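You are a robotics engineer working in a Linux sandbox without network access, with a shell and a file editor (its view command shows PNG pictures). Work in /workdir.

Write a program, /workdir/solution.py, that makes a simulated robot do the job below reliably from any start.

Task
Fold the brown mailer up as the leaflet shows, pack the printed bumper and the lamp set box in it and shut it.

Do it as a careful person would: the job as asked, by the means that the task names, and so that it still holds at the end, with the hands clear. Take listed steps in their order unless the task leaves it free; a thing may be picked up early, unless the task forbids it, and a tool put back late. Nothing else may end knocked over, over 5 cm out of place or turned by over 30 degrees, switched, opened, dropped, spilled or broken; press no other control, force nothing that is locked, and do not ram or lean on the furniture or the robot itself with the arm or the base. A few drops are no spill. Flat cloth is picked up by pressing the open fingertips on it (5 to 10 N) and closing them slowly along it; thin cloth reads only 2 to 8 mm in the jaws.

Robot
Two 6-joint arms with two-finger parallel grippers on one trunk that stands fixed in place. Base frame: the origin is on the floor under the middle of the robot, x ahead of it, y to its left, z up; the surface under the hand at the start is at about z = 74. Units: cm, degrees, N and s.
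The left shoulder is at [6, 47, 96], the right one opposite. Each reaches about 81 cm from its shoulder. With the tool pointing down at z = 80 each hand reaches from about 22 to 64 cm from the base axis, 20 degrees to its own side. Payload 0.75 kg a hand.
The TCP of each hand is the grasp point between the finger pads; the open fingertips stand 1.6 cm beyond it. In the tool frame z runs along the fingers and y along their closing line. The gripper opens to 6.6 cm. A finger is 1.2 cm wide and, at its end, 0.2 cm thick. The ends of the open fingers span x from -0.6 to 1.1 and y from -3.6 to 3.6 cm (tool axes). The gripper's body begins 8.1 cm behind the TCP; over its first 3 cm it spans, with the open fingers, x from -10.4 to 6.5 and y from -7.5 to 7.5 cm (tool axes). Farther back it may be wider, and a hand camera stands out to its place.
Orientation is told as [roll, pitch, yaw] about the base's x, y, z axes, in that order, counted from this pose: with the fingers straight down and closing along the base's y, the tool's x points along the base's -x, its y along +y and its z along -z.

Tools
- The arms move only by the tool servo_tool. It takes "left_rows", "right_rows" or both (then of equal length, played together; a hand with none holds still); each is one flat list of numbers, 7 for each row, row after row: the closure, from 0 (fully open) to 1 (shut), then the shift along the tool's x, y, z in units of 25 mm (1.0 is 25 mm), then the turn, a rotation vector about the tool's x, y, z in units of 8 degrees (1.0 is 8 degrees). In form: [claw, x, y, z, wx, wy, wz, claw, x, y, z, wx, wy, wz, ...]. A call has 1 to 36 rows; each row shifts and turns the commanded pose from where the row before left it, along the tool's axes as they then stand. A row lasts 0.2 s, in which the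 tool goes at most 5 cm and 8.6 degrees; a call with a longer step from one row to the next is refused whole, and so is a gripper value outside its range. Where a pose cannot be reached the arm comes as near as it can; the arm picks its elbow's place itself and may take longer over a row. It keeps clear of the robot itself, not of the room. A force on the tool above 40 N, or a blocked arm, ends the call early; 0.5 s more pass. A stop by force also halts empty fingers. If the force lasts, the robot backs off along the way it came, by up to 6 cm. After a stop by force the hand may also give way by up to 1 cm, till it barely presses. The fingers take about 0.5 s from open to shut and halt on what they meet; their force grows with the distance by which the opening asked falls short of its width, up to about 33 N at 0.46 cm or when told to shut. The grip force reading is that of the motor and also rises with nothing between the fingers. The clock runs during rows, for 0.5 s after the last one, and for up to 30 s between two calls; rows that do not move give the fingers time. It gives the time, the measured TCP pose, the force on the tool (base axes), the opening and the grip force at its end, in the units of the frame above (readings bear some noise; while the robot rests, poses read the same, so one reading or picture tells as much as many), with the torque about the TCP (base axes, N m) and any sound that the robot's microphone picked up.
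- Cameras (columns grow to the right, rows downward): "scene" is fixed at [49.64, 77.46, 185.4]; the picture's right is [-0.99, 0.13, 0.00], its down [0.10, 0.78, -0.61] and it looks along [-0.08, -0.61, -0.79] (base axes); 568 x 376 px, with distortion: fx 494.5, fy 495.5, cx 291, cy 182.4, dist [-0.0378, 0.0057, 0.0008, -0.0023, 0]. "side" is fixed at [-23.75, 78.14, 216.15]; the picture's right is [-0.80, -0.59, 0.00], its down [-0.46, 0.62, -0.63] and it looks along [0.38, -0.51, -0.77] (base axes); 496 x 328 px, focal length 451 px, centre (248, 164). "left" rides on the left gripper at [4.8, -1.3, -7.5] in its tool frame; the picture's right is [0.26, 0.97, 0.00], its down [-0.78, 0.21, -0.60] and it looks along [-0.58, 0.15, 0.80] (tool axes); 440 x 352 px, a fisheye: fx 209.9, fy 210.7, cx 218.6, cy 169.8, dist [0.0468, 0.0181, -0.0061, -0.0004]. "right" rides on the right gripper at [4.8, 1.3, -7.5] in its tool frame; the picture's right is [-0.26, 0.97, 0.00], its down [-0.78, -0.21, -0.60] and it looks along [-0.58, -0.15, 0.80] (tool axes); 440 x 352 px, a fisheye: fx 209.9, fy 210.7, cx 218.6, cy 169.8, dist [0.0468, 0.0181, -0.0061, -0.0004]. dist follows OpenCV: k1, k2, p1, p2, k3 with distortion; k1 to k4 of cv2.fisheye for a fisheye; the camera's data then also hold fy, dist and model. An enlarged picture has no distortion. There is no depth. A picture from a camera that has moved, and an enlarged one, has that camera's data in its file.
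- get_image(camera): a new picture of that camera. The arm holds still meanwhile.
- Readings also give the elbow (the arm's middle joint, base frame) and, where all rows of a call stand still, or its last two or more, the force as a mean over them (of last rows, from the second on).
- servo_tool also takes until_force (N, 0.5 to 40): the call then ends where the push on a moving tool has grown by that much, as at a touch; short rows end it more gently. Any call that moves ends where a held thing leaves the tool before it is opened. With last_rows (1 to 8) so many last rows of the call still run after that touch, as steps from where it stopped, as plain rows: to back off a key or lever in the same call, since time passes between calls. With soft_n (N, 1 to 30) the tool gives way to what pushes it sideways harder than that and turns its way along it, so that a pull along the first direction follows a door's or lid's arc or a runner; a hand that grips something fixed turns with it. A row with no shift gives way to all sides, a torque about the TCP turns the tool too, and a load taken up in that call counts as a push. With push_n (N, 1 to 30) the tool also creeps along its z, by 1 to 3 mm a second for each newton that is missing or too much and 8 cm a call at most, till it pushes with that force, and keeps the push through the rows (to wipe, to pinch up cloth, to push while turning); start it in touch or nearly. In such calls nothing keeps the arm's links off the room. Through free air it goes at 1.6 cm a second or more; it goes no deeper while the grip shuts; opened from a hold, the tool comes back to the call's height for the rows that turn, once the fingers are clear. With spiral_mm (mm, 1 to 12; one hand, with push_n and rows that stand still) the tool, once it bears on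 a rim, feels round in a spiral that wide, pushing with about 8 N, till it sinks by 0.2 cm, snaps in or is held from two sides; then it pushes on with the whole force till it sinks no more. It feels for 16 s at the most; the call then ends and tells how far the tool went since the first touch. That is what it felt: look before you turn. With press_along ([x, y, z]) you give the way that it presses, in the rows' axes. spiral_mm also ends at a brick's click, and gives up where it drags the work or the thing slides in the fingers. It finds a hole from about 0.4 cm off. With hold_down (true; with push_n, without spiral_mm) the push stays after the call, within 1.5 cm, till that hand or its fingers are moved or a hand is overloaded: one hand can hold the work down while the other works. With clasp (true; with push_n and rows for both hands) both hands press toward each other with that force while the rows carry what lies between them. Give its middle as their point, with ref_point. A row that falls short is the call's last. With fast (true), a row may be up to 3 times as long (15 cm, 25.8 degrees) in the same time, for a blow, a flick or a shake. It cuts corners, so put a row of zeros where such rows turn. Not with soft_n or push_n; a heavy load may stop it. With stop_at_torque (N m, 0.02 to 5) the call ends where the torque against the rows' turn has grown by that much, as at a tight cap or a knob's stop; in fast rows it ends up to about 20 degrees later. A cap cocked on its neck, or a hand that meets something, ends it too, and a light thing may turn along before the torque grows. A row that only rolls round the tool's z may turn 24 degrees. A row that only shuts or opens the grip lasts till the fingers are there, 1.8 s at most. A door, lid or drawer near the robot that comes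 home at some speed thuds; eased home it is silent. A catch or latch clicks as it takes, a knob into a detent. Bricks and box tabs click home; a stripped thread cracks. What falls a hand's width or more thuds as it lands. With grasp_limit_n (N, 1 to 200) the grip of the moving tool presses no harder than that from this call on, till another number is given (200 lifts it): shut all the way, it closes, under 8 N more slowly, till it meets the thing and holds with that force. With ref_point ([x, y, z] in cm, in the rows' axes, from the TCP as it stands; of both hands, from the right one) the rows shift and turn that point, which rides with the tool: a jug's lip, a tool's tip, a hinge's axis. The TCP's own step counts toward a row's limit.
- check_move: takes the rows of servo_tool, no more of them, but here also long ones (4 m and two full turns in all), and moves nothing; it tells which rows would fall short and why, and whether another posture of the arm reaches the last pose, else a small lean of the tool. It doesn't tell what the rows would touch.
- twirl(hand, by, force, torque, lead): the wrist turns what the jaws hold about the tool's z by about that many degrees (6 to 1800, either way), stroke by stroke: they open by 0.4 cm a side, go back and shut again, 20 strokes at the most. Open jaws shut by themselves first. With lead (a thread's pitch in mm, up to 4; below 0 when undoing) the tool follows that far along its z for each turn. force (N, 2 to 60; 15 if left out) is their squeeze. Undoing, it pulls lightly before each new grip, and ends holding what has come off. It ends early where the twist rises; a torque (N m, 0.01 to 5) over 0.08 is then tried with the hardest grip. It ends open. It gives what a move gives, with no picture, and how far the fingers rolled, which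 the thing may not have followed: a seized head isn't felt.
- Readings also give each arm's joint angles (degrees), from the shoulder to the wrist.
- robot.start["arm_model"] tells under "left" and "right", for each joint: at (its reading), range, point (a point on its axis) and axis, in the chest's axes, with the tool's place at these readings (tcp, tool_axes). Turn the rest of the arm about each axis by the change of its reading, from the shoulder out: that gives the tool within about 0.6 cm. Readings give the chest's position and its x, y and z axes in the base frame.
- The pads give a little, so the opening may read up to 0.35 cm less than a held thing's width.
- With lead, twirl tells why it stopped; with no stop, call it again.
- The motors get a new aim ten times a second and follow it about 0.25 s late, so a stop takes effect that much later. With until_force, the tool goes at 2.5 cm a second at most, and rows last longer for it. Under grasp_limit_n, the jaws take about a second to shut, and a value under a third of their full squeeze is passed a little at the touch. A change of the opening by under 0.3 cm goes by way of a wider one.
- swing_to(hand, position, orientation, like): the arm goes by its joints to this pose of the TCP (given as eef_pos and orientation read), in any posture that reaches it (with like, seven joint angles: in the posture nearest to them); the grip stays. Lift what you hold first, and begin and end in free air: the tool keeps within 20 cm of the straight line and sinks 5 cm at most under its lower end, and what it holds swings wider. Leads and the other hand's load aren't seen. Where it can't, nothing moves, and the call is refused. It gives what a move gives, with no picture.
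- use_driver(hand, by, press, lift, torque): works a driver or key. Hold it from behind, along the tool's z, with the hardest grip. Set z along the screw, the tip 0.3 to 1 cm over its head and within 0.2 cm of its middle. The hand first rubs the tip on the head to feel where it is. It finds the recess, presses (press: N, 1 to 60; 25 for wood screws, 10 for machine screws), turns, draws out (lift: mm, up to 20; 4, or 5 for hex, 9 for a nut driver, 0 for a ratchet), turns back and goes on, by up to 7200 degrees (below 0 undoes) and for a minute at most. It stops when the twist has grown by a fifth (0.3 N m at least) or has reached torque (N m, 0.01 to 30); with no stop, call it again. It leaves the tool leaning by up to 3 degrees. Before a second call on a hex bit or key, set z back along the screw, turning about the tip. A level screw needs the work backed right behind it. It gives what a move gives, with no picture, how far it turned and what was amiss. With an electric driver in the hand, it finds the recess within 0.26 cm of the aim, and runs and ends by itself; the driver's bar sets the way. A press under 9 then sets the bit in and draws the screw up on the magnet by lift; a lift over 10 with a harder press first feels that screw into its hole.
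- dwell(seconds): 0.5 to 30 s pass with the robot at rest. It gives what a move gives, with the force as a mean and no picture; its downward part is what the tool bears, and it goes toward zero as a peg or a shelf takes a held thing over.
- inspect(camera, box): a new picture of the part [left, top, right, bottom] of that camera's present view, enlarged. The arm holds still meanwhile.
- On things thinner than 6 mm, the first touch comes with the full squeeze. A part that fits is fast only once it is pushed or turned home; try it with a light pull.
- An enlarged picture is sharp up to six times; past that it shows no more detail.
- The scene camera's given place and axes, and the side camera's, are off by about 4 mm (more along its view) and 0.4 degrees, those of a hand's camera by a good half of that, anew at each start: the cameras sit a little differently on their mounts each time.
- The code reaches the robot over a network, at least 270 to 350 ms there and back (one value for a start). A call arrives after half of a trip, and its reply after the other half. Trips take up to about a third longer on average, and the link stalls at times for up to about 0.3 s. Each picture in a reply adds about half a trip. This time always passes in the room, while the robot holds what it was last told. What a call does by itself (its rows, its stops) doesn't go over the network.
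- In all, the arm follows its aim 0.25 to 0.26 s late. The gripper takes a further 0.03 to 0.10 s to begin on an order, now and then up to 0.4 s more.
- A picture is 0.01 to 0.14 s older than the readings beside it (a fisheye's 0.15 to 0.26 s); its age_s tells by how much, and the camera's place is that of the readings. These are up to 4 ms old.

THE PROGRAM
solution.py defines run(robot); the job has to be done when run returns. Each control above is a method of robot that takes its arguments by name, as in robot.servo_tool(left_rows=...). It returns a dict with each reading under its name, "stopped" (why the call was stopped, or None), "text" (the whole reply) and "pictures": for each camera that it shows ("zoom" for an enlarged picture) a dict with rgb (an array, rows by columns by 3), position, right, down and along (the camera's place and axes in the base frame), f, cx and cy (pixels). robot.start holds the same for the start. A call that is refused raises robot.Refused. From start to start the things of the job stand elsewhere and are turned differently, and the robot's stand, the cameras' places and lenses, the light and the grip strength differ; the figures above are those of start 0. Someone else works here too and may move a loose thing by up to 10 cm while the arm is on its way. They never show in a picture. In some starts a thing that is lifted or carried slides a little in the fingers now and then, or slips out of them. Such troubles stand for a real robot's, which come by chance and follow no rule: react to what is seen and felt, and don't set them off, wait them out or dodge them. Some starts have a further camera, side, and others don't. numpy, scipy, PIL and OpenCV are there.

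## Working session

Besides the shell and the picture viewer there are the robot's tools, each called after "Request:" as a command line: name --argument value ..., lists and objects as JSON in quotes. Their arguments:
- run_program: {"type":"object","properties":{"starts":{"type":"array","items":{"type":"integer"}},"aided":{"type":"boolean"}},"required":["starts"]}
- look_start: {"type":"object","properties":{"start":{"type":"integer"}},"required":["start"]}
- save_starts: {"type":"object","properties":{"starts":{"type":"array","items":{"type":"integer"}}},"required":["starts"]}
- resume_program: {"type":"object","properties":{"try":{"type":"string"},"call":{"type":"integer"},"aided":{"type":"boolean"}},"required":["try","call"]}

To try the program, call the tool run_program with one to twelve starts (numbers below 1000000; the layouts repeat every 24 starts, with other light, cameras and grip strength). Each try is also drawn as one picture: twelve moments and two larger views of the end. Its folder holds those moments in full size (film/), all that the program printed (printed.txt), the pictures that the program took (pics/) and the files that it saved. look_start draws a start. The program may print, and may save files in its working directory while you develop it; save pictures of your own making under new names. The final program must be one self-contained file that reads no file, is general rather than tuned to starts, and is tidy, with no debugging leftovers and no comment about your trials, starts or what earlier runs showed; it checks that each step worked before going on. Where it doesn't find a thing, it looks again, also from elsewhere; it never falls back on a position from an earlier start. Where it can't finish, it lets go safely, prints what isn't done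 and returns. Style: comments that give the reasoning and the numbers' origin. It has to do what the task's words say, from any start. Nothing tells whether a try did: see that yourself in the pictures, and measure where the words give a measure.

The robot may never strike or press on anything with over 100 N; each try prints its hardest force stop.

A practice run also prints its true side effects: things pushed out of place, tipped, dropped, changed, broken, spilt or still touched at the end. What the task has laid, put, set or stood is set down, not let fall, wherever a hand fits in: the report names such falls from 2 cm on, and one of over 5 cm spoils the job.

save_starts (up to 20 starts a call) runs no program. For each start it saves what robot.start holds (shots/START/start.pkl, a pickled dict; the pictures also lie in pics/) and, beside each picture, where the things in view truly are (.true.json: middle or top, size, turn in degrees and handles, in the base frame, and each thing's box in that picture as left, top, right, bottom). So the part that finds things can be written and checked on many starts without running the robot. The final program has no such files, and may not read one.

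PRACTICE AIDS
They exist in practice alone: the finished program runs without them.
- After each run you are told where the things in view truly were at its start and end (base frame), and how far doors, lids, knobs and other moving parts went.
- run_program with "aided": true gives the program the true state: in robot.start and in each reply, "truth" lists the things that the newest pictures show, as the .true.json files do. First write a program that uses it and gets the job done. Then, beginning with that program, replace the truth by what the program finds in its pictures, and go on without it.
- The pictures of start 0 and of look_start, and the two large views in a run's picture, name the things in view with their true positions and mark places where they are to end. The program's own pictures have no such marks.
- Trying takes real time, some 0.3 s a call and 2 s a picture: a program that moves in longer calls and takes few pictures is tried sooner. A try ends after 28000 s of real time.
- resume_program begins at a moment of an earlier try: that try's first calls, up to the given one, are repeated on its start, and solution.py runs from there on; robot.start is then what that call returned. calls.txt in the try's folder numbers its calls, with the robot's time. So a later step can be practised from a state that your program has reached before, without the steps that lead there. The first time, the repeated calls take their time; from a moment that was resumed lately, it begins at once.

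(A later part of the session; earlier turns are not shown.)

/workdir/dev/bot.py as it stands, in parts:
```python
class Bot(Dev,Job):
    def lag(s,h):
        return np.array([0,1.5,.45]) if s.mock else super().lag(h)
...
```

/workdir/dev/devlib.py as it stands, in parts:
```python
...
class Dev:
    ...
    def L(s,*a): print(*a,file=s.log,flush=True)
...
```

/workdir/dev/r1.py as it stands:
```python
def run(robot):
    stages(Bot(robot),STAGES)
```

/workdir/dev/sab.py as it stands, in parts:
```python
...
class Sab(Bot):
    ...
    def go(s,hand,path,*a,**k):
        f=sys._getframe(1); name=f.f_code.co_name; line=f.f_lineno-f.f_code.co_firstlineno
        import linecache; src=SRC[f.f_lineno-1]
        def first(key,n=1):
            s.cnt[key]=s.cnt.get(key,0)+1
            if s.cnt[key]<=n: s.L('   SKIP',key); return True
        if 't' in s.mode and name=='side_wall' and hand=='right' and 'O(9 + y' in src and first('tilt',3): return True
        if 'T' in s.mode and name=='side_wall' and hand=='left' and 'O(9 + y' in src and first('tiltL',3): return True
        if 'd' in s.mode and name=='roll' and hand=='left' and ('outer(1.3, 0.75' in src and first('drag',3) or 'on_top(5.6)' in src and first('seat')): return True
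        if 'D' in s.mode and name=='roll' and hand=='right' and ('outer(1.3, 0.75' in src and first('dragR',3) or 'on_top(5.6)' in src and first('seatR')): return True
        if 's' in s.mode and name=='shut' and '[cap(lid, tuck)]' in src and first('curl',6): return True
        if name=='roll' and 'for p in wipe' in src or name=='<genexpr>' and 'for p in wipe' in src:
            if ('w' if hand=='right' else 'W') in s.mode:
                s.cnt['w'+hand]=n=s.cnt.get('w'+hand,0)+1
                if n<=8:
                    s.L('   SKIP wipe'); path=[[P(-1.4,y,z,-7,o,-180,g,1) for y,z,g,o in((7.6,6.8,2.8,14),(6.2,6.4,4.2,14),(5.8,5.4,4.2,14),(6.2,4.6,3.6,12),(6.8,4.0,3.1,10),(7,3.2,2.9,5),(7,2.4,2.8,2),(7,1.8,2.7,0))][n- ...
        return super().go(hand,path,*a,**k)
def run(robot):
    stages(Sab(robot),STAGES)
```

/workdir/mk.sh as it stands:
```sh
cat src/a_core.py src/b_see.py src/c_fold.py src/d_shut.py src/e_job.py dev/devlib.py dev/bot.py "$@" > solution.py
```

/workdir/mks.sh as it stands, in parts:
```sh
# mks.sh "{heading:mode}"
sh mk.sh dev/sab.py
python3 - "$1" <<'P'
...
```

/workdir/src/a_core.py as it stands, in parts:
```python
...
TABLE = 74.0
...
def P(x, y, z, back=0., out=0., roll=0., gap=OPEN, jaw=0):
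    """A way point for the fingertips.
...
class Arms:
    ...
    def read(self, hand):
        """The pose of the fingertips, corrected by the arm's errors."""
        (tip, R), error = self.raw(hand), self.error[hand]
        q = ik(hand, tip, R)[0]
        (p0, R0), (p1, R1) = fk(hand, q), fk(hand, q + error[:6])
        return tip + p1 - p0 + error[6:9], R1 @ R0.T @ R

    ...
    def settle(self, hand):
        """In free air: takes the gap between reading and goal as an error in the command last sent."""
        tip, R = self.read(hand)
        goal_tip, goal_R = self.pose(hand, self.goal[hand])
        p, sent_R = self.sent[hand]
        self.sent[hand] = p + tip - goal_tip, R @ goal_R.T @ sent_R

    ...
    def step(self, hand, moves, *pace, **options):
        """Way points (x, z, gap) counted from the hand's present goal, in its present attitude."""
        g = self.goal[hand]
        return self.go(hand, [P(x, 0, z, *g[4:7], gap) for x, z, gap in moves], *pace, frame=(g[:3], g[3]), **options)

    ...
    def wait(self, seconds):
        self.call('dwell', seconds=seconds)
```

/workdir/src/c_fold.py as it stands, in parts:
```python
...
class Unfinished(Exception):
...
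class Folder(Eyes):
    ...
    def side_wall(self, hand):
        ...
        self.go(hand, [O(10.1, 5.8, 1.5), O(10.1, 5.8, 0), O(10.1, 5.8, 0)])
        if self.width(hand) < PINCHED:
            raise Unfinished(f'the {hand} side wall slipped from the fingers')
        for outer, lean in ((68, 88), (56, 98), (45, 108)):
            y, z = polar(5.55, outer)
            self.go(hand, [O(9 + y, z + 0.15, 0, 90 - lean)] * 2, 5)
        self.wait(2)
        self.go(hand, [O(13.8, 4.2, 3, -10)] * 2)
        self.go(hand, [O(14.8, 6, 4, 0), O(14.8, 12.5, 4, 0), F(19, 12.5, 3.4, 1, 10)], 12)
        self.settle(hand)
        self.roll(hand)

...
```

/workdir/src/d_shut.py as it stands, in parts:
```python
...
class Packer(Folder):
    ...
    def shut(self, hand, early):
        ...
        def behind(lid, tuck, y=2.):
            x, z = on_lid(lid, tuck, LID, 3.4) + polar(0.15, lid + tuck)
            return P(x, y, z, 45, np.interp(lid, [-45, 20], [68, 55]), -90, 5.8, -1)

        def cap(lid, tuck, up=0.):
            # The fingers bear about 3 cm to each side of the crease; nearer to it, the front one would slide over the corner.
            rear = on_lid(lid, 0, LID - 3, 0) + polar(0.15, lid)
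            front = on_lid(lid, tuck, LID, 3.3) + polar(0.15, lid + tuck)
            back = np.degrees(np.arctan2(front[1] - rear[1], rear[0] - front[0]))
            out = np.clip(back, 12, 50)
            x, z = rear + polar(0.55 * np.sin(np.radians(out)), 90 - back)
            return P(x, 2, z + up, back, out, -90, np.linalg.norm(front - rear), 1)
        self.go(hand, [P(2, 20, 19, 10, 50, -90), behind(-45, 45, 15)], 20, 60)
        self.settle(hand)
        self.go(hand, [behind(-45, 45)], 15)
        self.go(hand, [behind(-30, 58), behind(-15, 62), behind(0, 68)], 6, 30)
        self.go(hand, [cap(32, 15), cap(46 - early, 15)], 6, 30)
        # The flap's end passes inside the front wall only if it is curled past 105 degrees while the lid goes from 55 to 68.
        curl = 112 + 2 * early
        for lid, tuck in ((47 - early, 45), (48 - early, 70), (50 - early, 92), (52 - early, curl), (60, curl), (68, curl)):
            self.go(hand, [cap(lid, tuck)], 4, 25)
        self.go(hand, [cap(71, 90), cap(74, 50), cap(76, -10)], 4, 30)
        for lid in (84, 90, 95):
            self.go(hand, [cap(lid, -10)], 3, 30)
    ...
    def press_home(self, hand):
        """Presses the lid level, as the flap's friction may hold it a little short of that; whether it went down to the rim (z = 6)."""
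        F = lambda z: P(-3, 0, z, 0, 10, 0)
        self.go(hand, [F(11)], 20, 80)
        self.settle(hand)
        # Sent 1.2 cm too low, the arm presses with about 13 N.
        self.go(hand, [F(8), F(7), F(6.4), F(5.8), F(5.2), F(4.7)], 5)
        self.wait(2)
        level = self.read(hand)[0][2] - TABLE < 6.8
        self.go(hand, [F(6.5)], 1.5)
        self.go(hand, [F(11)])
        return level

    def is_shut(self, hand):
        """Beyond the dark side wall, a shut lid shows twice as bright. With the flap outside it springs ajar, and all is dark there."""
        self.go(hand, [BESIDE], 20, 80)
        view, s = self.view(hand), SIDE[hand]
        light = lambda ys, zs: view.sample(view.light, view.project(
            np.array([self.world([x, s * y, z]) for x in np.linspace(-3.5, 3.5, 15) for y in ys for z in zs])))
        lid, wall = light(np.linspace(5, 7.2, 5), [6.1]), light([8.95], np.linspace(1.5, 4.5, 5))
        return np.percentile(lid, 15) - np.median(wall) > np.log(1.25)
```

```bash
cd /workdir && awk '/MARK roll_sides/{f=1} /MARK pack_both/{f=0} f' runs/071_start38/log.txt | tail -75 | cut -c1-190; ls runs/071_start38/*.jpg | tail -22
```

```text
356 tuck:8 |r 5.8,-4.6,21.8 e-0.2,-0.1,-0.9 F-17,-18,-7 w6.61 |box -0.1,-0.5 0
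357 tuck:10 |r 5.8,-4.1,17.4 e0.0,0.4,-0.1 F9,9,9 w0.18 |box -0.1,-0.5 0
358 tuck:19 |r 6.1,-4.2,17.3 e0.3,0.3,-0.1 F5,8,4 w0.19 |box -0.1,-0.5 -1 B83 lid2 tuck17
359 tuck:19 |r 7.0,-4.2,17.0 e-0.3,0.3,0.0 F-4,0,3 w0.22 |box -0.1,-0.5 -1 lid-4 tuck33
360 tuck:19 |r 9.6,-4.2,16.1 e-0.3,0.3,0.3 F-4,0,7 w0.22 |box -0.1,-0.5 -1 lid-19 tuck52
361 tuck:19 |r 12.1,-4.2,14.2 e-0.0,0.3,0.5 F1,4,8 w0.21 |box -0.1,-0.5 0 lid-38 tuck73
362 tuck:19 |r 13.6,-4.2,12.2 e0.1,0.3,0.7 F3,4,9 w0.21 |box -0.1,-0.5 0 lid-52 tuck89
363 tuck:19 |r 14.4,-4.2,10.6 e0.3,0.3,0.8 F3,4,8 w0.21 |box -0.1,-0.5 0 Rw98 lid-62 tuck101
365 tuck:23 |r 11.3,-4.4,15.4 e0.2,0.1,0.4 F-1,-1,-7 w3.00 |box -0.1,-0.6 -1 lid-33 tuck59
366 tuck:24 |r 0.0,-15.2,22.4 e0.0,-0.2,0.4 F13,11,0 w3.00 |box -0.1,-0.6 -1
   STATE B82 F91 Lbe90 Lfe90 Li96 Lo90 Lt83 Lw91 Rbe90 Rfe90 Ri99 Ro90 Rt80 Rw97 lid-33 tuck59 (array([37.3, -1.3, 74.2]), 0.0, 0)
367 over:2 |r -3.9,-19.9,14.5 e0.1,0.1,0.5 F12,8,-0 w6.58 |box -0.1,-0.6 -1
   STOP 368 stopped in row 1 (left hand): the force on the tool changed by as much as was asked; the commanded pose now lies on the row's line, as far along as the tool got []
368 relax:3 |l -5.0,1.8,2.9 e0.0,0.0,0.0 F2,-1,1 w0.19 |box -0.0,-0.7 -1
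369 ungrab:2 |l -5.4,1.8,9.8 e-0.1,-0.0,-0.1 F-0,1,-8 w3.98 |box -0.0,-0.7 -1
370 over:2 |l -4.1,20.0,14.2 e-0.1,0.0,0.2 F9,-9,-3 w3.98 |box -0.0,-0.7 -1
   STATE B82 F91 Lbe90 Lfe90 Li96 Lo90 Lt83 Lw91 Rbe90 Rfe90 Ri99 Ro90 Rt80 Rw97 lid-33 tuck59 (array([37.4, -1.4, 74.1]), 0.0, 0)
MARK fold_lid 370
   clock 767.5
371 inspect_tray:2 |l 0.2,19.8,12.9 e0.2,-0.2,-0.1 F-6,4,4 w6.61 |r -0.1,-20.0,12.9 e-0.1,0.0,-0.1 F-11,-6,1 w6.58 |box -0.0,-0.7 -1
373 look l ok q0.97 n32 m-0.4,0.3,0.0 r0.2,-0.4,0.4 |box -0.2,-0.4 -0.5
373 look r ok q0.98 n32 m-0.0,0.2,-0.0 r-0.0,-0.1,-0.1 |box -0.2,-0.3 -0.4
374 spot lamp se r55 0.44 (array([-8.5, 81.3]), -54)
376 spot lamp se r55 0.77 (array([-1. , -0.4]), 4)
376 spot lamp se r55 0.64 (array([-0. , -1.3]), 4)
376 found lamp set box [ 52.9 -33.9] 42 ([53.9, -33.5, 74.9], 38.0)
377 lift_item:7 |r 14.9,-32.9,10.8 e-0.1,0.0,-0.2 F-17,-4,-2 w6.58 |box -0.2,-0.3 -0
378 spot lamp se r14 0.93 (array([0.5, 0.6]), 0)
379 lift_item:7 |r 16.5,-31.9,11.0 e-0.1,0.0,-0.0 F-20,-6,-1 w6.58 |box -0.2,-0.3 -0
380 spot lamp se r14 0.94 (array([0.4, 0.6]), 0)
381 lift_item:19 |r 16.6,-31.8,0.1 e0.1,0.2,0.0 F3,-1,5 w6.58 |box -0.2,-0.3 -0
382 lift_item:19 |r 16.6,-31.8,-0.1 e0.2,0.2,0.1 F2,1,9 w6.57 |box -0.2,-0.3 -0
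383 lift_item:19 |r 16.6,-31.8,-0.1 e0.2,0.2,0.4 F5,0,14 w6.58 |box -0.2,-0.3 -0
384 lift_item:25 |r 16.3,-31.9,0.4 e-0.1,0.1,0.1 F16,6,-2 w4.01 |box -0.2,-0.3 -0
385 lift_item:27 |r 16.5,-31.8,4.6 e0.1,0.2,0.1 F-4,-0,-8 w4.01 |box -0.2,-0.3 -0
385 lifted lamp set box ((0.0, 0, 0), np.float64(-0.10532522268523792)) 4.01
386 bring:2 |r -1.5,-20.0,4.6 e0.5,0.0,0.1 F12,9,-6 w4.01 |box -0.2,-0.3 -0
387 look l ok q0.99 n32 m-0.1,0.1,0.1 r0.2,-0.3,0.3 |box -0.2,-0.2 -0.4
388 bring:5 |r -0.1,-3.0,7.5 e0.4,-0.5,-0.4 F-11,-17,0 w4.01 |box -0.2,-0.2 -0
389 lay_lamp:3 |r 0.2,-2.0,0.9 e0.0,0.5,0.1 F-11,-15,3 w4.01 |box -0.2,-0.2 -0
390 lay_lamp:5 |r 0.2,-2.0,0.9 e-0.0,0.5,0.1 F-1,-1,-0 w4.81 |box -0.2,-0.2 -0
391 lay_lamp:6 |r 2.0,-2.1,1.8 e-0.1,0.4,0.1 F12,18,-7 w4.62 |box -0.2,-0.2 -0
392 lay_lamp:7 |r -0.8,-2.2,9.4 e-0.1,0.3,0.1 F-1,-3,-8 w4.62 |box -0.2,-0.2 -0
393 withdraw:6 |r -0.9,-2.1,11.1 e-0.2,0.4,0.1 F-0,-3,-8 w4.62 |box -0.2,-0.2 -0
394 packed:3 |r -2.9,-10.5,14.3 e0.1,0.5,0.3 F12,13,-0 w6.59 |box -0.2,-0.2 -0
395 spot lamp se r9 0.88 (array([0.3, 1. ]), -2)
395 packed lamp set box True
   ITEM printed bumper [15.5 24.5  0.9] 89 0
   ITEM lamp set box [ 1.9 -2.5  1.2] 90 0
396 inspect_tray:2 |l -0.2,20.2,12.8 e-0.2,0.2,-0.2 F-9,8,-1 w6.61 |r -0.1,-19.6,13.4 e-0.1,0.4,0.4 F14,8,-3 w6.59 |box -0.2,-0.2 -0
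398 look l ok q0.97 n28 m-0.1,-0.0,0.0 r0.0,-0.1,0.1 |box -0.2,-0.2 -0.4
398 look r ok q0.99 n32 m0.1,0.0,0.0 r-0.0,-0.0,0.2 |box -0.2,-0.2 -0.2
399 spot printed r55 0.86 (array([0.1, 0. ]), 1)
399 found printed bumper [53.  23.4] 90 ([52.9, 23.4, 74.9], 89.0)
400 lift_item:7 |l 15.7,27.4,10.9 e0.2,0.1,-0.1 F-18,7,-1 w6.61 |box -0.2,-0.2 -0
401 spot printed r14 0.86 (array([ 0. , -0.1]), -1)
402 lift_item:19 |l 15.3,27.0,0.1 e-0.3,-0.2,0.0 F4,-1,5 w5.36 |box -0.2,-0.2 -0
403 lift_item:19 |l 15.3,27.0,0.0 e-0.2,-0.2,0.2 F1,0,10 w5.31 |box -0.2,-0.2 -0
404 lift_item:19 |l 15.3,27.0,0.0 e-0.2,-0.2,0.5 F-3,3,13 w5.31 |box -0.2,-0.2 -0
405 lift_item:25 |l 15.1,27.1,0.3 e-0.5,-0.1,-0.1 F13,-6,-1 w2.31 |box -0.2,-0.2 -0
406 lift_item:27 |l 15.4,26.9,4.4 e-0.1,-0.2,-0.1 F-0,0,-8 w2.31 |box -0.2,-0.2 -0
406 lifted printed bumper ((2.8, 0, 0), np.float64(0.03651843894172657)) 2.31
407 bring:2 |l -2.0,25.1,4.9 e-0.0,0.1,0.4 F11,-8,-6 w2.31 |box -0.2,-0.2 -0
408 look r ok q0.98 n32 m-0.1,0.0,0.1 r-0.3,-0.3,-0.1 |box -0.2,-0.2 -0.1
409 bring:5 |l -1.6,3.2,7.9 e-0.1,0.2,-0.1 F-11,19,-0 w2.31 |box -0.2,-0.2 -0
410 lay_bumper:7 |l -2.0,2.7,1.0 e-0.0,-0.3,-0.1 F-9,12,5 w2.31 |box -0.2,-0.2 -0
411 lay_bumper:12 |l -1.9,2.6,1.0 e0.0,-0.4,-0.1 F-5,8,3 w3.01 |box -0.6,-0.2 -0
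412 lay_bumper:13 |l -1.5,3.1,8.6 e-0.0,0.1,-0.4 F12,-17,-4 w3.01 |box -0.6,-0.2 -0
413 withdraw:6 |l -1.4,3.0,10.7 e0.1,0.0,-0.3 F-0,1,-8 w3.01 |box -0.6,-0.2 -0
414 packed:3 |l -3.0,11.1,14.0 e-0.0,0.1,0.0 F10,-14,-1 w6.58 |box -0.6,-0.2 -0
415 spot printed r9 0.89 (array([ 0. , -0.7]), -1)
415 packed printed bumper True
   ITEM printed bumper [-2.3 -0.   1.1] 87 0
   ITEM lamp set box [ 1.5 -2.6  1.2] 89 0
   STATE B82 F90 Lbe90 Lfe90 Li96 Lo90 Lt83 Lw91 Rbe90 Rfe90 Ri99 Ro90 Rt80 Rw97 lid-33 tuck59 (array([37. , -1.4, 74.1]), 0.0, 0)
runs/071_start38/l398r.jpg
runs/071_start38/l408r.jpg
runs/071_start38/l418l.jpg
runs/071_start38/l418r.jpg
runs/071_start38/l446l.jpg
runs/071_start38/l446r.jpg
runs/071_start38/l448l.jpg
runs/071_start38/l448r.jpg
runs/071_start38/l451l.jpg
runs/071_start38/l451r.jpg
runs/071_start38/l453l.jpg
runs/071_start38/l453r.jpg
runs/071_start38/l456l.jpg
runs/071_start38/l456r.jpg
runs/071_start38/l458l.jpg
runs/071_start38/l458r.jpg
runs/071_start38/s011.jpg
runs/071_start38/s378.jpg
runs/071_start38/s380.jpg
runs/071_start38/s395.jpg
runs/071_start38/s401.jpg
runs/071_start38/s415.jpg
```

```bash
cd /workdir && for s in 0 11 19; do awk '/MARK pack_both/{f=1} f' runs/070_start$s/log.txt | grep -v "look\|inspect\|over" | cut -c1-190; echo; done;  for f in runs/0{68,69,70,71}_start*/log.txt; do echo -n "$f "; grep -B1 "MARK close" $f | head -1 | sed 's/[LR][fb]e-\?[0-9]* //g' | cut -c1-100 | tr '\n' ' '; echo; done | cut -c6-260
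```

```text
MARK pack_both 428
   clock 845.2
433 hold_rim:4 |r -0.1,-8.3,8.7 e-0.1,0.1,-0.3 F-11,-7,4 w6.61 |box -0.5,-0.1 -0
434 hold_rim:6 |r -0.1,-8.3,6.5 e-0.1,0.1,0.1 F0,1,5 w6.61 |box -0.5,-0.1 -0
435 pressed |r 0.1,-8.1,6.2 e0.1,0.4,-0.2 F-10,-7,20 w6.61 |box -0.3,0.0 -0 Rbe91
436 shut:14 |l 14.5,15.1,14.0 e-0.1,0.1,-0.3 F-20,3,5 w5.80 |box -0.3,0.1 -0
437 shut:16 |l 14.7,1.9,13.9 e0.0,-0.1,-0.5 F-24,13,6 w5.80 |box -0.2,0.1 -0
438 shut:17 |l 4.5,1.9,14.9 e0.1,-0.1,-0.4 F19,-11,-5 w5.79 |box -0.2,0.1 -0 B86 lid16
439 shut:18 |l -1.1,2.0,12.9 e0.7,-0.0,-0.1 F2,2,-6 w6.21 |box -0.2,0.1 -0 B91 lid38
440 shut:21 |l -2.1,1.9,11.7 e0.2,-0.1,-0.3 F0,-0,-6 w5.99 |box -0.3,0.2 1 lid43 tuck57
441 shut:21 |l -2.4,1.9,10.8 e-0.1,-0.1,-0.2 F13,-19,1 w5.34 |box -0.4,0.2 1 lid47 tuck74
442 shut:21 |l -2.3,1.9,10.1 e-0.1,-0.1,-0.2 F9,-17,-0 w4.63 |box -0.3,0.2 -0 lid50 tuck92
443 shut:21 |l -1.9,1.8,9.7 e-0.1,-0.2,-0.0 F3,-9,-2 w3.54 |box -0.2,0.2 -0 tuck114
444 shut:21 |l -2.2,1.8,8.7 e0.1,-0.2,0.0 F-1,-5,8 w3.57 |box -0.2,0.2 -0 lid56 tuck116
   STOP 445 stopped in row 2 (left hand): the held thing left the tool; the commanded pose is now the measured one []
446 shut:21 |l -2.6,1.9,8.0 e-0.0,-0.1,0.4 F5,-15,-4 w3.80 |box -0.2,0.3 -0 lid62 tuck113
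446 shut:21 |l -2.6,1.9,8.0 e-0.0,-0.1,0.4 F5,-15,-4 w3.80 |box -0.2,0.3 -0
447 shut:22 |l -3.7,1.9,9.8 e0.6,-0.1,0.9 F-11,15,6 w6.44 |box -0.2,0.3 -0 lid64 tuck106
448 shut:24 |l -4.2,1.8,8.2 e0.4,-0.2,0.6 F-10,15,5 w6.42 |box -0.2,0.3 -0 lid75 tuck102
449 shut:24 |l -4.3,1.7,7.3 e0.4,-0.3,0.8 F13,-17,-3 w6.44 |box -0.2,0.3 -0 lid80 tuck99
450 shut:24 |l -4.4,1.7,6.5 e0.3,-0.3,0.9 F12,-16,-1 w6.43 |box -0.2,0.3 -0 F89 lid84 tuck95
452 shut:26 |l -4.5,1.9,7.6 e0.1,-0.1,0.4 F-12,17,1 w6.43 |box -0.1,0.3 -0
453 shut:27 |l -4.3,2.1,12.4 e0.3,0.1,0.2 F-1,1,-9 w6.43 |box -0.1,0.3 -0
454 is_shut:2 |l -0.1,19.9,13.2 e-0.1,-0.1,0.2 F13,-9,-2 w6.43 |box -0.1,0.3 -0
455 is_shut True
   STATE B91 F89 Lbe90 Lfe90 Li98 Lo90 Lt82 Lw93 Rbe91 Rfe90 Ri99 Ro90 Rt80 Rw100 lid85 tuck94 (array([37.4, -0.6, 74.1]), 1.0, 0)
   STOP 456 stopped in row 1 (right hand): the force on the tool changed by as much as was asked; the commanded pose now lies on the row's line, as far along as the tool got []
456 relax:3 |r 0.4,-7.9,6.1 e0.0,0.0,0.0 F1,0,2 w6.61 |box -0.1,0.4 -0
457 close:10 |r 0.3,-8.0,11.1 e-0.1,-0.1,-0.0 F-1,0,-9 w6.61 |box -0.1,0.4 -0
460 is_shut:2 |l -0.2,20.1,12.9 e-0.2,0.1,-0.1 F-11,9,-1 w6.43 |box -0.1,0.4 -0
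461 is_shut True
   STATE B91 F89 Lbe90 Lfe90 Li98 Lo90 Lt82 Lw93 Rbe90 Rfe90 Ri99 Ro90 Rt80 Rw100 lid85 tuck94 (array([37.4, -0.5, 74.1]), 1.0, 0)
   STATE B91 F89 Lbe90 Lfe90 Li98 Lo90 Lt82 Lw93 Rbe90 Rfe90 Ri99 Ro90 Rt80 Rw100 lid85 tuck94 (array([37.4, -0.5, 74.1]), 1.0, 0)
MARK close 461
   clock 920.9
   TEXT 462 3.58 times; it has an f, cx and cy of its own
   STATE B91 F89 Lbe90 Lfe90 Li98 Lo90 Lt82 Lw93 Rbe90 Rfe90 Ri99 Ro90 Rt80 Rw100 lid85 tuck94 (array([37.4, -0.5, 74.1]), 1.0, 0)
   ITEM printed bumper [-1.6  0.3  1.1] -94 0
   ITEM lamp set box [ 1.9 -2.2  1.2] -92 0
DONE

MARK pack_both 427
   clock 856.2
432 hold_rim:4 |r -0.2,-8.7,8.4 e-0.2,-0.2,-0.6 F-11,-7,4 w6.57 |box -0.1,0.5 0
433 hold_rim:6 |r 0.1,-8.4,6.5 e0.1,0.0,0.1 F3,3,5 w6.57 |box -0.1,0.5 0
434 pressed |r 0.3,-8.1,6.2 e0.3,0.4,-0.2 F-10,-8,20 w6.61 |box 0.1,0.7 -1 Rbe91 Rfe91
435 shut:14 |l 14.5,15.1,14.1 e-0.1,0.1,-0.3 F-21,5,5 w5.78 |box 0.1,0.7 -1
436 shut:16 |l 14.5,1.9,14.0 e-0.1,-0.1,-0.3 F-25,16,6 w5.78 |box 0.1,0.7 -1
437 shut:17 |l 4.5,2.1,15.0 e0.1,0.1,-0.2 F20,-12,-6 w5.78 |box 0.1,0.7 -1 B86 Rw84 lid12 tuck62 !! lrail~tuck 0.6@9/10
438 shut:18 |l -0.9,2.4,13.4 e1.0,0.4,0.4 F3,4,-2 w6.28 |box -0.4,1.0 2 B91 Ri90 Rt89 Rw86 lid29 tuck59 !! lrail~lid 0.7@7/8
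439 shut:21 |l -2.2,2.1,11.8 e0.1,0.1,-0.1 F-3,3,-7 w5.97 |box -0.5,1.0 3 Rw89 lid40 tuck66
440 shut:21 |l -2.3,2.0,10.9 e0.0,0.0,-0.1 F14,-20,1 w5.37 |box -0.5,1.1 3 Li99 tuck92
441 shut:21 |l -2.3,2.0,10.3 e-0.2,0.0,-0.0 F9,-19,1 w4.61 |box -0.5,1.1 3 lid45 tuck106
442 shut:21 |l -1.8,1.9,9.9 e-0.0,-0.1,0.1 F7,-17,0 w4.18 |box -0.5,1.1 3 lid41 tuck123
443 shut:21 |l -2.1,1.9,9.0 e0.1,-0.1,0.3 F0,-4,9 w3.71 |box -0.5,1.1 3 lid50 tuck128
444 shut:21 |l -2.4,1.9,7.8 e0.1,-0.1,0.2 F-1,0,8 w4.11 |box -0.5,1.1 3 lid58 tuck126
445 shut:22 |l -3.6,2.0,9.4 e0.6,0.0,0.4 F-12,15,4 w6.22 |box -0.7,1.2 4 F89 lid65 tuck104
446 shut:24 |l -4.2,1.9,7.7 e0.4,-0.1,0.1 F-12,18,4 w6.19 |box -0.7,1.2 4 lid78 tuck99
447 shut:24 |l -4.4,2.1,6.6 e0.3,0.1,0.1 F13,-19,-2 w6.25 |box -0.7,1.2 4 lid87 tuck93
448 shut:24 |l -4.4,2.1,5.8 e0.3,0.1,0.2 F12,-17,-1 w6.23 |box -0.7,1.2 4 lid91 tuck88
450 shut:26 |l -4.4,2.2,6.9 e0.2,0.2,-0.2 F-13,18,0 w6.24 |box -0.6,1.2 4
451 shut:27 |l -4.3,2.4,11.7 e0.3,0.4,-0.5 F-0,1,-10 w6.24 |box -0.6,1.2 4
452 is_shut:2 |l 0.4,20.0,13.1 e0.4,0.0,0.1 F14,-10,-4 w6.53 |box -0.6,1.2 4
453 is_shut True
   STATE B91 F89 Lbe90 Lfe90 Li99 Lo90 Lt80 Lw94 Rbe91 Rfe91 Ri90 Ro90 Rt89 Rw89 lid91 tuck88 (array([36.9, -0.2, 74.1]), 5.0, 0)
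   STOP 454 stopped in row 1 (right hand): the force on the tool changed by as much as was asked; the commanded pose now lies on the row's line, as far along as the tool got []
454 relax:3 |r 0.6,-7.9,6.2 e0.0,0.0,0.0 F1,-0,2 w6.56 |box -0.6,1.2 4
455 close:10 |r 0.6,-8.0,11.3 e-0.1,-0.1,0.1 F-2,-1,-9 w6.56 |box -0.6,1.2 4
458 is_shut:2 |l 0.0,19.9,13.0 e0.0,-0.1,0.0 F4,-3,4 w6.53 |box -0.6,1.2 4
459 is_shut True
   STATE B91 F89 Lbe90 Lfe90 Li99 Lo90 Lt80 Lw94 Rbe90 Rfe90 Ri90 Ro90 Rt89 Rw89 lid91 tuck88 (array([36.9, -0.2, 74.1]), 5.0, 0)
   STATE B91 F89 Lbe90 Lfe90 Li99 Lo90 Lt80 Lw94 Rbe90 Rfe90 Ri90 Ro90 Rt89 Rw89 lid91 tuck88 (array([36.9, -0.2, 74.1]), 5.0, 0)
MARK close 459
   clock 930.9
   TEXT 460 2.93 times; it has an f, cx and cy of its own
   STATE B91 F89 Lbe90 Lfe90 Li99 Lo90 Lt80 Lw94 Rbe90 Rfe90 Ri90 Ro90 Rt89 Rw89 lid91 tuck88 (array([36.9, -0.2, 74.1]), 5.0, 0)
   ITEM printed bumper [-2.1  1.3  1.1] 93 0
   ITEM lamp set box [ 1.6 -0.9  1.2] -88 0
DONE

MARK pack_both 398
   clock 805.8
403 hold_rim:4 |r 0.2,-8.9,9.0 e0.2,-0.4,0.0 F-12,-7,5 w6.61 |box 0.1,-0.0 0
404 hold_rim:6 |r 0.2,-8.4,6.6 e0.2,0.1,0.2 F-2,-3,7 w6.60 |box 0.1,-0.0 0
405 pressed |r 0.4,-8.0,6.5 e0.4,0.5,0.1 F-10,-9,19 w6.61 |box 0.4,0.3 -1 Rbe91
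406 shut:14 |l 14.6,15.1,13.9 e-0.0,0.1,-0.5 F-21,4,4 w5.81 |box 0.4,0.3 -1
407 shut:16 |l 14.7,1.9,14.2 e0.1,-0.1,-0.1 F-25,13,5 w5.81 |box 0.4,0.3 -1
408 shut:17 |l 4.3,1.8,15.0 e-0.1,-0.2,-0.2 F19,-10,-6 w5.82 |box 0.4,0.3 -1 lid19 tuck53 !! lrail~tuck 0.7@9/10
409 shut:18 |l -1.2,2.0,13.1 e0.6,0.0,0.1 F1,2,-4 w6.25 |box 0.4,0.4 -1 B91 lid38 tuck51
410 shut:21 |l -1.9,1.9,12.0 e0.5,-0.1,0.0 F4,-3,-4 w5.95 |box 0.3,0.5 0 lid40 tuck62
411 shut:21 |l -2.3,1.9,10.9 e-0.0,-0.1,-0.1 F13,-17,1 w5.37 |box 0.3,0.5 0 lid45 tuck76
412 shut:21 |l -2.3,1.9,10.3 e-0.1,-0.1,0.0 F9,-16,1 w4.85 |box 0.3,0.5 0 lid48 tuck92
413 shut:21 |l -2.1,1.7,9.8 e-0.3,-0.3,0.1 F6,-16,-0 w3.77 |box 0.3,0.5 0 tuck112
414 shut:21 |l -2.3,1.7,8.8 e-0.1,-0.3,0.1 F-0,-1,8 w3.57 |box 0.3,0.5 0 lid56 tuck116
415 shut:21 |l -2.6,1.7,7.6 e-0.0,-0.3,-0.0 F0,-4,7 w3.75 |box 0.4,0.5 0 lid65
416 shut:22 |l -3.6,1.9,9.2 e0.6,-0.1,0.2 F-11,11,3 w6.37 |box 0.4,0.6 0 lid69 tuck104
417 shut:24 |l -4.0,1.9,7.6 e0.5,-0.1,0.1 F-10,15,6 w6.31 |box 0.4,0.6 0 lid80 tuck99
418 shut:24 |l -4.2,2.0,6.7 e0.5,-0.0,0.2 F14,-16,-1 w6.34 |box 0.4,0.6 0 F89 lid86 tuck94
419 shut:24 |l -4.2,2.0,5.7 e0.5,-0.0,0.1 F11,-15,-1 w6.33 |box 0.4,0.6 0 lid91 tuck88
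421 shut:26 |l -4.3,2.0,6.9 e0.3,0.0,-0.3 F-14,16,2 w6.36 |box 0.4,0.6 0
422 shut:27 |l -4.2,2.2,11.8 e0.5,0.2,-0.4 F-2,2,-8 w6.36 |box 0.4,0.6 0
423 is_shut:2 |l 0.4,19.7,13.1 e0.4,-0.3,0.1 F14,-8,-3 w6.57 |box 0.4,0.6 0
424 is_shut True
   STATE B91 F89 Lbe90 Lfe90 Li99 Lo90 Lt80 Lw92 Rbe91 Rfe90 Ri96 Ro90 Rt83 Rw100 lid91 tuck88 (array([38.3, -0.3, 74.1]), 0.0, 0)
   STOP 425 stopped in row 1 (right hand): the force on the tool changed by as much as was asked; the commanded pose now lies on the row's line, as far along as the tool got []
425 relax:3 |r 0.7,-7.7,6.5 e0.0,0.0,0.0 F-1,-0,2 w6.61 |box 0.4,0.7 0
426 close:10 |r 0.7,-7.8,11.6 e-0.0,-0.1,0.0 F3,2,-8 w6.61 |box 0.4,0.7 0
429 is_shut:2 |l 0.1,19.9,13.0 e0.1,-0.1,0.0 F11,-9,-4 w6.57 |box 0.4,0.7 0
430 is_shut True
   STATE B91 F89 Lbe90 Lfe90 Li99 Lo90 Lt80 Lw92 Rbe91 Rfe90 Ri96 Ro90 Rt83 Rw100 lid91 tuck88 (array([38.3, -0.2, 74.1]), 0.0, 0)
   STATE B91 F89 Lbe90 Lfe90 Li99 Lo90 Lt80 Lw92 Rbe91 Rfe90 Ri96 Ro90 Rt83 Rw100 lid91 tuck88 (array([38.3, -0.2, 74.1]), 0.0, 0)
MARK close 430
   clock 881.0
   TEXT 431 3.18 times; it has an f, cx and cy of its own
   STATE B91 F89 Lbe90 Lfe90 Li99 Lo90 Lt80 Lw92 Rbe91 Rfe90 Ri96 Ro90 Rt83 Rw100 lid91 tuck88 (array([38.3, -0.2, 74.1]), 0.0, 0)
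   ITEM printed bumper [-1.3  0.7  1.1] 87 0
   ITEM lamp set box [ 2.7 -1.7  1.2] 88 0
DONE

068_start1/log.txt    STATE B91 F89 Li98 Lo90 Lt81 Lw91 Ri96 Ro90 Rt83 Rw100 lid91 tuck88 (array([38.5,  0. , 74.1]), 2 
068_start11/log.txt 
068_start15/log.txt    STATE B91 F87 Li97 Lo90 Lt82 Lw95 Ri95 Ro90 Rt84 Rw100 lid91 tuck88 (array([37.7, -0.3, 74.1]), 3 
068_start17/log.txt    STATE B91 F89 Li99 Lo90 Lt80 Lw95 Ri96 Ro90 Rt83 Rw100 lid91 tuck88 (array([37.8, -0.8, 74.1]), 2 
068_start19/log.txt 
068_start2/log.txt    STATE B91 F89 Li94 Lo90 Lt85 Lw91 Ri95 Ro90 Rt84 Rw89 lid91 tuck88 (array([37.4, -0.7, 74.1]), 3. 
068_start20/log.txt    STATE B91 F89 Li90 Lo90 Lt90 Lw94 Ri94 Ro90 Rt85 Rw89 lid91 tuck88 (array([37.2, -0.5, 74.1]), 4. 
068_start3/log.txt    STATE B91 F89 Li98 Lo90 Lt81 Lw92 Ri90 Ro90 Rt89 Rw100 lid91 tuck88 (array([36.9, -1.4, 74.1]), 2 
068_start4/log.txt    STATE B91 F89 Li99 Lo90 Lt81 Lw93 Ri97 Ro90 Rt82 Rw100 lid91 tuck88 (array([37.4, -0.4, 74.1]), 4 
068_start9/log.txt    STATE B91 F89 Li92 Lo90 Lt87 Lw94 Ri91 Ro90 Rt88 Rw89 lid91 tuck88 (array([37.7, -0.8, 74.1]), 3. 
069_start0/log.txt 
069_start11/log.txt    STATE B91 F87 Li96 Lo90 Lt83 Lw94 Ri96 Ro90 Rt83 Rw101 lid91 tuck88 (array([38.2, -0.1, 74.1]), 1 
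069_start18/log.txt    STATE B91 F89 Li96 Lo90 Lt84 Lw92 Ri96 Ro90 Rt83 Rw100 lid91 tuck88 (array([38.6, -0.7, 74.1]), 1 
069_start19/log.txt    STATE B91 F89 Li95 Lo90 Lt85 Lw90 Ri95 Ro90 Rt84 Rw100 lid91 tuck88 (array([38. , -0.8, 74.1]), 3 
069_start21/log.txt 
069_start22/log.txt 
069_start5/log.txt    STATE B91 F89 Li98 Lo90 Lt81 Lw92 Ri96 Ro90 Rt83 Rw100 lid91 tuck88 (array([38.2, -0.2, 74.1]), 2 
069_start6/log.txt 
069_start7/log.txt    STATE B91 F89 Li98 Lo90 Lt81 Lw92 Ri98 Ro90 Rt81 Rw100 lid91 tuck88 (array([38.5, -0.7, 74.1]), 3 
069_start8/log.txt    STATE B91 F83 Li100 Lo90 Lt80 Lw91 Ri98 Ro90 Rt81 Rw100 lid92 tuck88 (array([38.6, -0.8, 74.1]),  
070_start0/log.txt    STATE B91 F89 Li98 Lo90 Lt82 Lw93 Ri99 Ro90 Rt80 Rw100 lid85 tuck94 (array([37.4, -0.5, 74.1]), 1 
070_start11/log.txt    STATE B91 F89 Li99 Lo90 Lt80 Lw94 Ri90 Ro90 Rt89 Rw89 lid91 tuck88 (array([36.9, -0.2, 74.1]), 5. 
070_start19/log.txt    STATE B91 F89 Li99 Lo90 Lt80 Lw92 Ri96 Ro90 Rt83 Rw100 lid91 tuck88 (array([38.3, -0.2, 74.1]), 0 
070_start30/log.txt 
070_start32/log.txt    STATE B91 F89 Li98 Lo90 Lt82 Lw93 Ri96 Ro90 Rt83 Rw99 lid91 tuck88 (array([37.9, -0.6, 74.1]), 2. 
070_start33/log.txt    STATE B91 F88 Li93 Lo90 Lt86 Lw95 Ri92 Ro90 Rt87 Rw89 lid91 tuck88 (array([38.3, -0.3, 74.1]), 0. 
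070_start38/log.txt    STATE B91 F88 Li94 Lo90 Lt85 Lw90 Ri97 Ro90 Rt82 Rw100 lid91 tuck88 (array([37.4, -0.4, 74.1]), 1 
070_start40/log.txt    STATE B91 F89 Li95 Lo90 Lt84 Lw95 Ri94 Ro90 Rt85 Rw100 lid91 tuck88 (array([38.6, -0.7, 74.1]), - 
070_start45/log.txt    STATE B91 F89 Li97 Lo90 Lt82 Lw93 Ri96 Ro90 Rt84 Rw99 lid91 tuck88 (array([37.7, -0.8, 74.1]), 0. 
070_start46/log.txt 
071_start0/log.txt 
071_start30/log.txt    STATE B89 F91 Li97 Lo90 Lt83 Lw98 Ri98 Ro90 Rt81 Rw100 lid94 tuck86 (array([38.9, -0.2, 74.1]), - 
071_start32/log.txt    STATE B83 F83 Li97 Lo90 Lt82 Lw95 Ri95 Ro90 Rt84 Rw100 lid100 tuck78 (array([39.5,  0.5, 74.1]),  
071_start33/log.txt    STATE B82 F90 Li99 Lo90 Lt80 Lw98 Ri100 Ro90 Rt80 Rw89 lid100 tuck78 (array([38.3, -0.2, 74.1]),  
071_start38/log.txt 
071_start45/log.txt    STATE B85 F89 Li100 Lo90 Lt79 Lw97 Ri98 Ro90 Rt81 Rw99 lid97 tuck81 (array([39. ,  0. , 74.1]), - 
071_start46/log.txt    STATE B84 F91 Li98 Lo90 Lt81 Lw100 Ri97 Ro90 Rt82 Rw100 lid98 tuck80 (array([39.8,  1.6, 74.1]),  
```

```bash
cd /workdir && mkdir -p old/071 && cp src/*.py old/071/ && python3 - <<'E'
s=open('src/c_fold.py').read()
old=s[s.index("        self.go(hand, [O(14.8, 6, 4, 0), O(14.8, 12.5, 4, 0), F(19, 12.5, 3.4, 1, 10)], 12)"):]
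new='''        self.go(hand, [O(14.8, 6, 4, 0), O(14.8, 12.5, 4, 0), F(21, 12.5, 3, 0, 12)], 12)
        self.roll(hand)

    def crease(self, hand):
        """Folds the top panel right down once, so that in the roll it gives way before the inner wall does.

        The hand comes from the side. Its lower finger stands the outer wall up and slides down it, which guides the upper one
        onto the top panel, 0.8 within the wall, whatever the arm's errors.
        """
        V = lambda y, z, gap, out=62: P(0, y, z, 0, out, 0, gap, 1)
        clear = lambda roll: P(-2.8, 21, 12.5, 0, 12, roll, 3)
        self.go(hand, [clear(-180), clear(0), V(18, 3.6, 3, 45)], 20, 80)
        self.settle(hand)
        self.go(hand, [V(12.5, 3.7, 3, 50), V(11, 4.3, 3, 58), V(8.8, 4.9, 3)], 6)
        # The panel lies flat with the lower finger at z = 4.6; sent 1.3 lower, the arm presses with about 12 N.
        self.go(hand, [V(8.8, 4.9, 2.2), V(8.8, 4.3, 1.7), V(8.8, 3.3, 1.7)], 3)
        self.wait(3)
        self.go(hand, [V(8.8, 4.6, 1.7), V(9.2, 4.7, 3), V(11, 4.3, 3, 58), V(14, 4, 3, 50), V(18, 5, 3, 45)], 6)
        self.go(hand, [clear(0), clear(-180)], 20, 80)
        self.settle(hand)

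    def roll(self, hand):
        """Rolls the inner wall over and down till its tab is heard to click into the slot; without that it would spring open."""
        inner = lambda y, z, gap, out=16: P(-1.4, y, z, -7, out, -180, gap, 1)
        outer = lambda z, gap, out, y=8.9: P(-1.4, y, z, -7, out, -180, gap, -1)
        astride = lambda z, gap, y=8.5, out=0: P(-1.4, y, z, -7, out, -180, gap)
        on_top = lambda z: P(0, 8.5, z, -15, 0, -180, 0)
        self.clicks = 0
        # The inner finger pushes the wall upright and goes on over its ridge (Y = 8.5, 6 high).
        lead = [inner(19, 6, 4), inner(14, 6, 4), inner(10.5, 6.6, 4), inner(8.6, 6.8, 4), inner(7.6, 6.8, 3.8, 18), inner(7.2, 6.2, 3.6, 18)]
        for _ in range(4):
            self.crease(hand)
            self.go(hand, lead, 8)
            # The outer finger presses the outer wall against the ears. That puts the inner one close to the ridge, where its wipe
            # keeps the top panel down; farther out it would lever the inner wall over the ears' edges.
            wipe = [outer(5.2, 1.6, 18, 8.7), outer(4.8, 1.5, 16, 8.7), outer(4.1, 1.9, 10, 8.7), outer(3.2, 2.3, 5, 8.7),
                    outer(2.4, 2.7, 2), outer(1.8, 2.9, 0)]
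            if all(self.go(hand, [p, p], 4) and self.lag(hand)[2] < 1.2 for p in wipe):
                # The fingers close gently on the foot and draw it down, which takes the tab to the slot.
                for gaps in ((2.5, 2.0, 1.6, 1.2, 0.8), (1.3, 0.8), (1.3, 0.8)):
                    for gap in gaps:
                        self.go(hand, [outer(1.8, gap, 2)] * 3, 4)
                    self.go(hand, [outer(1.3, 0.75, -2), outer(0.7, 0.75, -6), outer(0.7, 0.75, -6)], 3)
                    if self.clicks:
                        break
                    self.step(hand, [(0, 0, 1.3)] * 3)
                self.go(hand, [astride(1.2, 3, out=-4)] * 2)
            self.go(hand, [astride(7.5, 3), astride(7.5, 0)], 10)
            self.settle(hand)
            # A press on the ridge seats the tab.
            self.go(hand, [on_top(7.3)])
            self.go(hand, [on_top(5.6)] * 2, 3)
            self.go(hand, [on_top(8), astride(9, 3, 16, 12)], 10)
            if self.clicks:
                return
            # Sprung open, the wall is too limp to be pushed by its inner half; the outer finger brings it back and stays behind it.
            lead = [outer(8, 6, 18, 16), outer(3.8, 6, 18, 15), outer(4.3, 5, 18, 11), outer(5, 3.6, 18, 8.9)]
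        raise Unfinished(f'the {hand} side wall has not clicked home')
'''
s=s.replace(old,new); open('src/c_fold.py','w').write(s)
s=open('src/d_shut.py').read()
s=s.replace('''        self.go(hand, [P(2, 20, 19, 10, 50, -90), behind(-45, 45, 15)], 20, 60)
        self.settle(hand)
        self.go(hand, [behind(-45, 45)], 15)
        self.go(hand, [behind(-30, 58),''','''        # The open lid rests at about -40 degrees; the fingertips come in from the side 2 cm behind it, so as not to hook its edge.
        self.go(hand, [P(2, 20, 19, 10, 50, -90), behind(-60, 45, 15)], 20, 60)
        self.settle(hand)
        self.go(hand, [behind(-60, 45)], 15)
        self.go(hand, [behind(-45, 45), behind(-30, 58),''')
old=s[s.index("        F = lambda z: P(-3, 0, z, 0, 10, 0)\n"):s.index("    def is_shut")]
new='''        F = lambda z, x=-3: P(x, 0, z, 0, 10, 0, 0)
        self.go(hand, [P(-3, 12, 14, 0, 10, -45, 0), F(11)], 20, 80)
        self.settle(hand)
        # Sent 0.9 cm too low, the arm presses with about 10 N; its give would drag the lid backward, which the shift in X takes back.
        self.go(hand, [F(8), F(7), F(6.4), F(5.9, -3.1), F(5.4, -3.3), F(5, -3.5)], 5)
        self.wait(2)
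        level = self.read(hand)[0][2] - TABLE < 6.7
        self.go(hand, [F(6.5, -3.2)], 1.5)
        self.go(hand, [F(11)])
        return level

'''
s=s.replace(old,new); open('src/d_shut.py','w').write(s)
s=open('dev/sab.py').read()
s=s.replace('''if n<=8:
                    s.L('   SKIP wipe'); path=[[P(-1.4,y,z,-7,o,-180,g,1) for y,z,g,o in((7.6,6.8,2.8,14),(6.2,6.4,4.2,14),(5.8,5.4,4.2,14),(6.2,4.6,3.6,12),(6.8,4.0,3.1,10),(7,3.2,2.9,5),(7,2.4,2.8,2),(7,1.8,2.7,0))][n-1]]*2''','''if n<=6:
                    s.L('   SKIP wipe'); path=[[P(-1.4,8.9,z,-7,o,-180,g,-1) for z,g,o in((5.2,4.6,18),(4.2,4.6,16),(3.4,4.3,10),(2.8,3.8,5),(2.2,3.2,2),(1.8,2.9,0))][n-1]]*2''')
s=s.replace("def run(robot):","""    def crease(s,h):
        if ('w' if h=='right' else 'W') in s.mode and not s.cnt.get('c'+h):
            s.cnt['c'+h]=1; s.L('   SKIP crease'); s.settle(h); return
        super().crease(h)
def run(robot):""")
open('dev/sab.py','w').write(s)
E
awk 'length>140' src/*.py; sh mk.sh dev/r1.py && python3 dev/mock.py 6 2>&1 | tail -20; cat dev/mock.py
```

```text
        lead = [inner(19, 6, 4), inner(14, 6, 4), inner(10.5, 6.6, 4), inner(8.6, 6.8, 4), inner(7.6, 6.8, 3.8, 18), inner(7.2, 6.2, 3.6, 18)]
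221 roll:16   HH 2.0 cam/rail@0/2
384 shut:20   IK l d59.3 [16, 60, 35, 76, 77, -70] [25, 71, 58, 78, 83, -56]
# kinematic stand-in: python3 dev/mock.py [start]  (runs solution.py, perfect arms, box fixed)
import sys,os,pickle,json,glob,numpy as np
from scipy.spatial.transform import Rotation as Rot
n=sys.argv[1] if len(sys.argv)>1 else '6'
st=pickle.load(open(f'/workdir/shots/{n}/start.pkl','rb')); D=np.diag([-1.,1,-1])
class M:
    Refused=RuntimeError
    def __init__(s):
        s.start=st; s.r={k:v for k,v in st.items() if k!='pictures'}; s.r['truth']=[{'name':'brown mailer','centre':[float(os.environ.get('CX',36)),0,74.1],'yaw':-90,'tilt':0}]; st['truth']=s.r['truth']; s.r['truth'][0]['centre'][1]=float(os.environ.get('CY',0)); s.r['text']='click'; s.r['stopped']=None; s.t=0
    def servo_tool(s,**k):
        for h in('left','right'):
            if h+'_rows' not in k: continue
            p=np.array(s.r[h+'_eef_pos'],float); R=Rot.from_euler('xyz',s.r[h+'_orientation'],degrees=True).as_matrix()@D
            rows=np.array(k[h+'_rows']).reshape(-1,7); assert len(rows)<=36
            for w in rows:
                assert np.linalg.norm(w[1:4])<=2.0 and np.linalg.norm(w[4:])<=1.075,w
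                p=p+R@w[1:4]*2.5; R=R@Rot.from_rotvec(np.radians(w[4:]*8)).as_matrix()
            s.r[h+'_eef_pos']=p; s.r[h+'_orientation']=Rot.from_matrix(R@D).as_euler('xyz',degrees=True); s.r[h+'_width']=6.6*(1-w[0])
        return dict(s.r)
    def dwell(s,**k): return dict(s.r)
    def swing_to(s,hand,position,orientation,**k): s.r[hand+'_eef_pos']=position; s.r[hand+'_orientation']=orientation; return dict(s.r)
    def get_image(s,camera): return dict(s.r,pictures=st['pictures'])
    def inspect(s,camera,box): return dict(s.r,pictures={'zoom':st['pictures']['scene']})
src=open('/workdir/solution.py').read(); os.makedirs('/tmp/mock',exist_ok=True); os.chdir('/tmp/mock')
for f in glob.glob('*'): os.remove(f)
g={}; exec(compile(src,'solution.py','exec'),g); m=M()
for kv in os.environ.get('ANG','').split():
    k,v=kv.split('='); m.r['truth'].append({'name':{b:a for a,b in g['SHORT'].items()}[k],'now':float(v)})
for h in('left','right'):
    if os.environ.get('UP'): m.r[h+'_eef_pos']=st[h+'_eef_pos']=[35,22 if h=='left' else -18,90]
g['run'](m)
for l in open('log.txt'):
    if '!!' in l: print(l.split('|')[0],l.split('!!')[1],end='')
```

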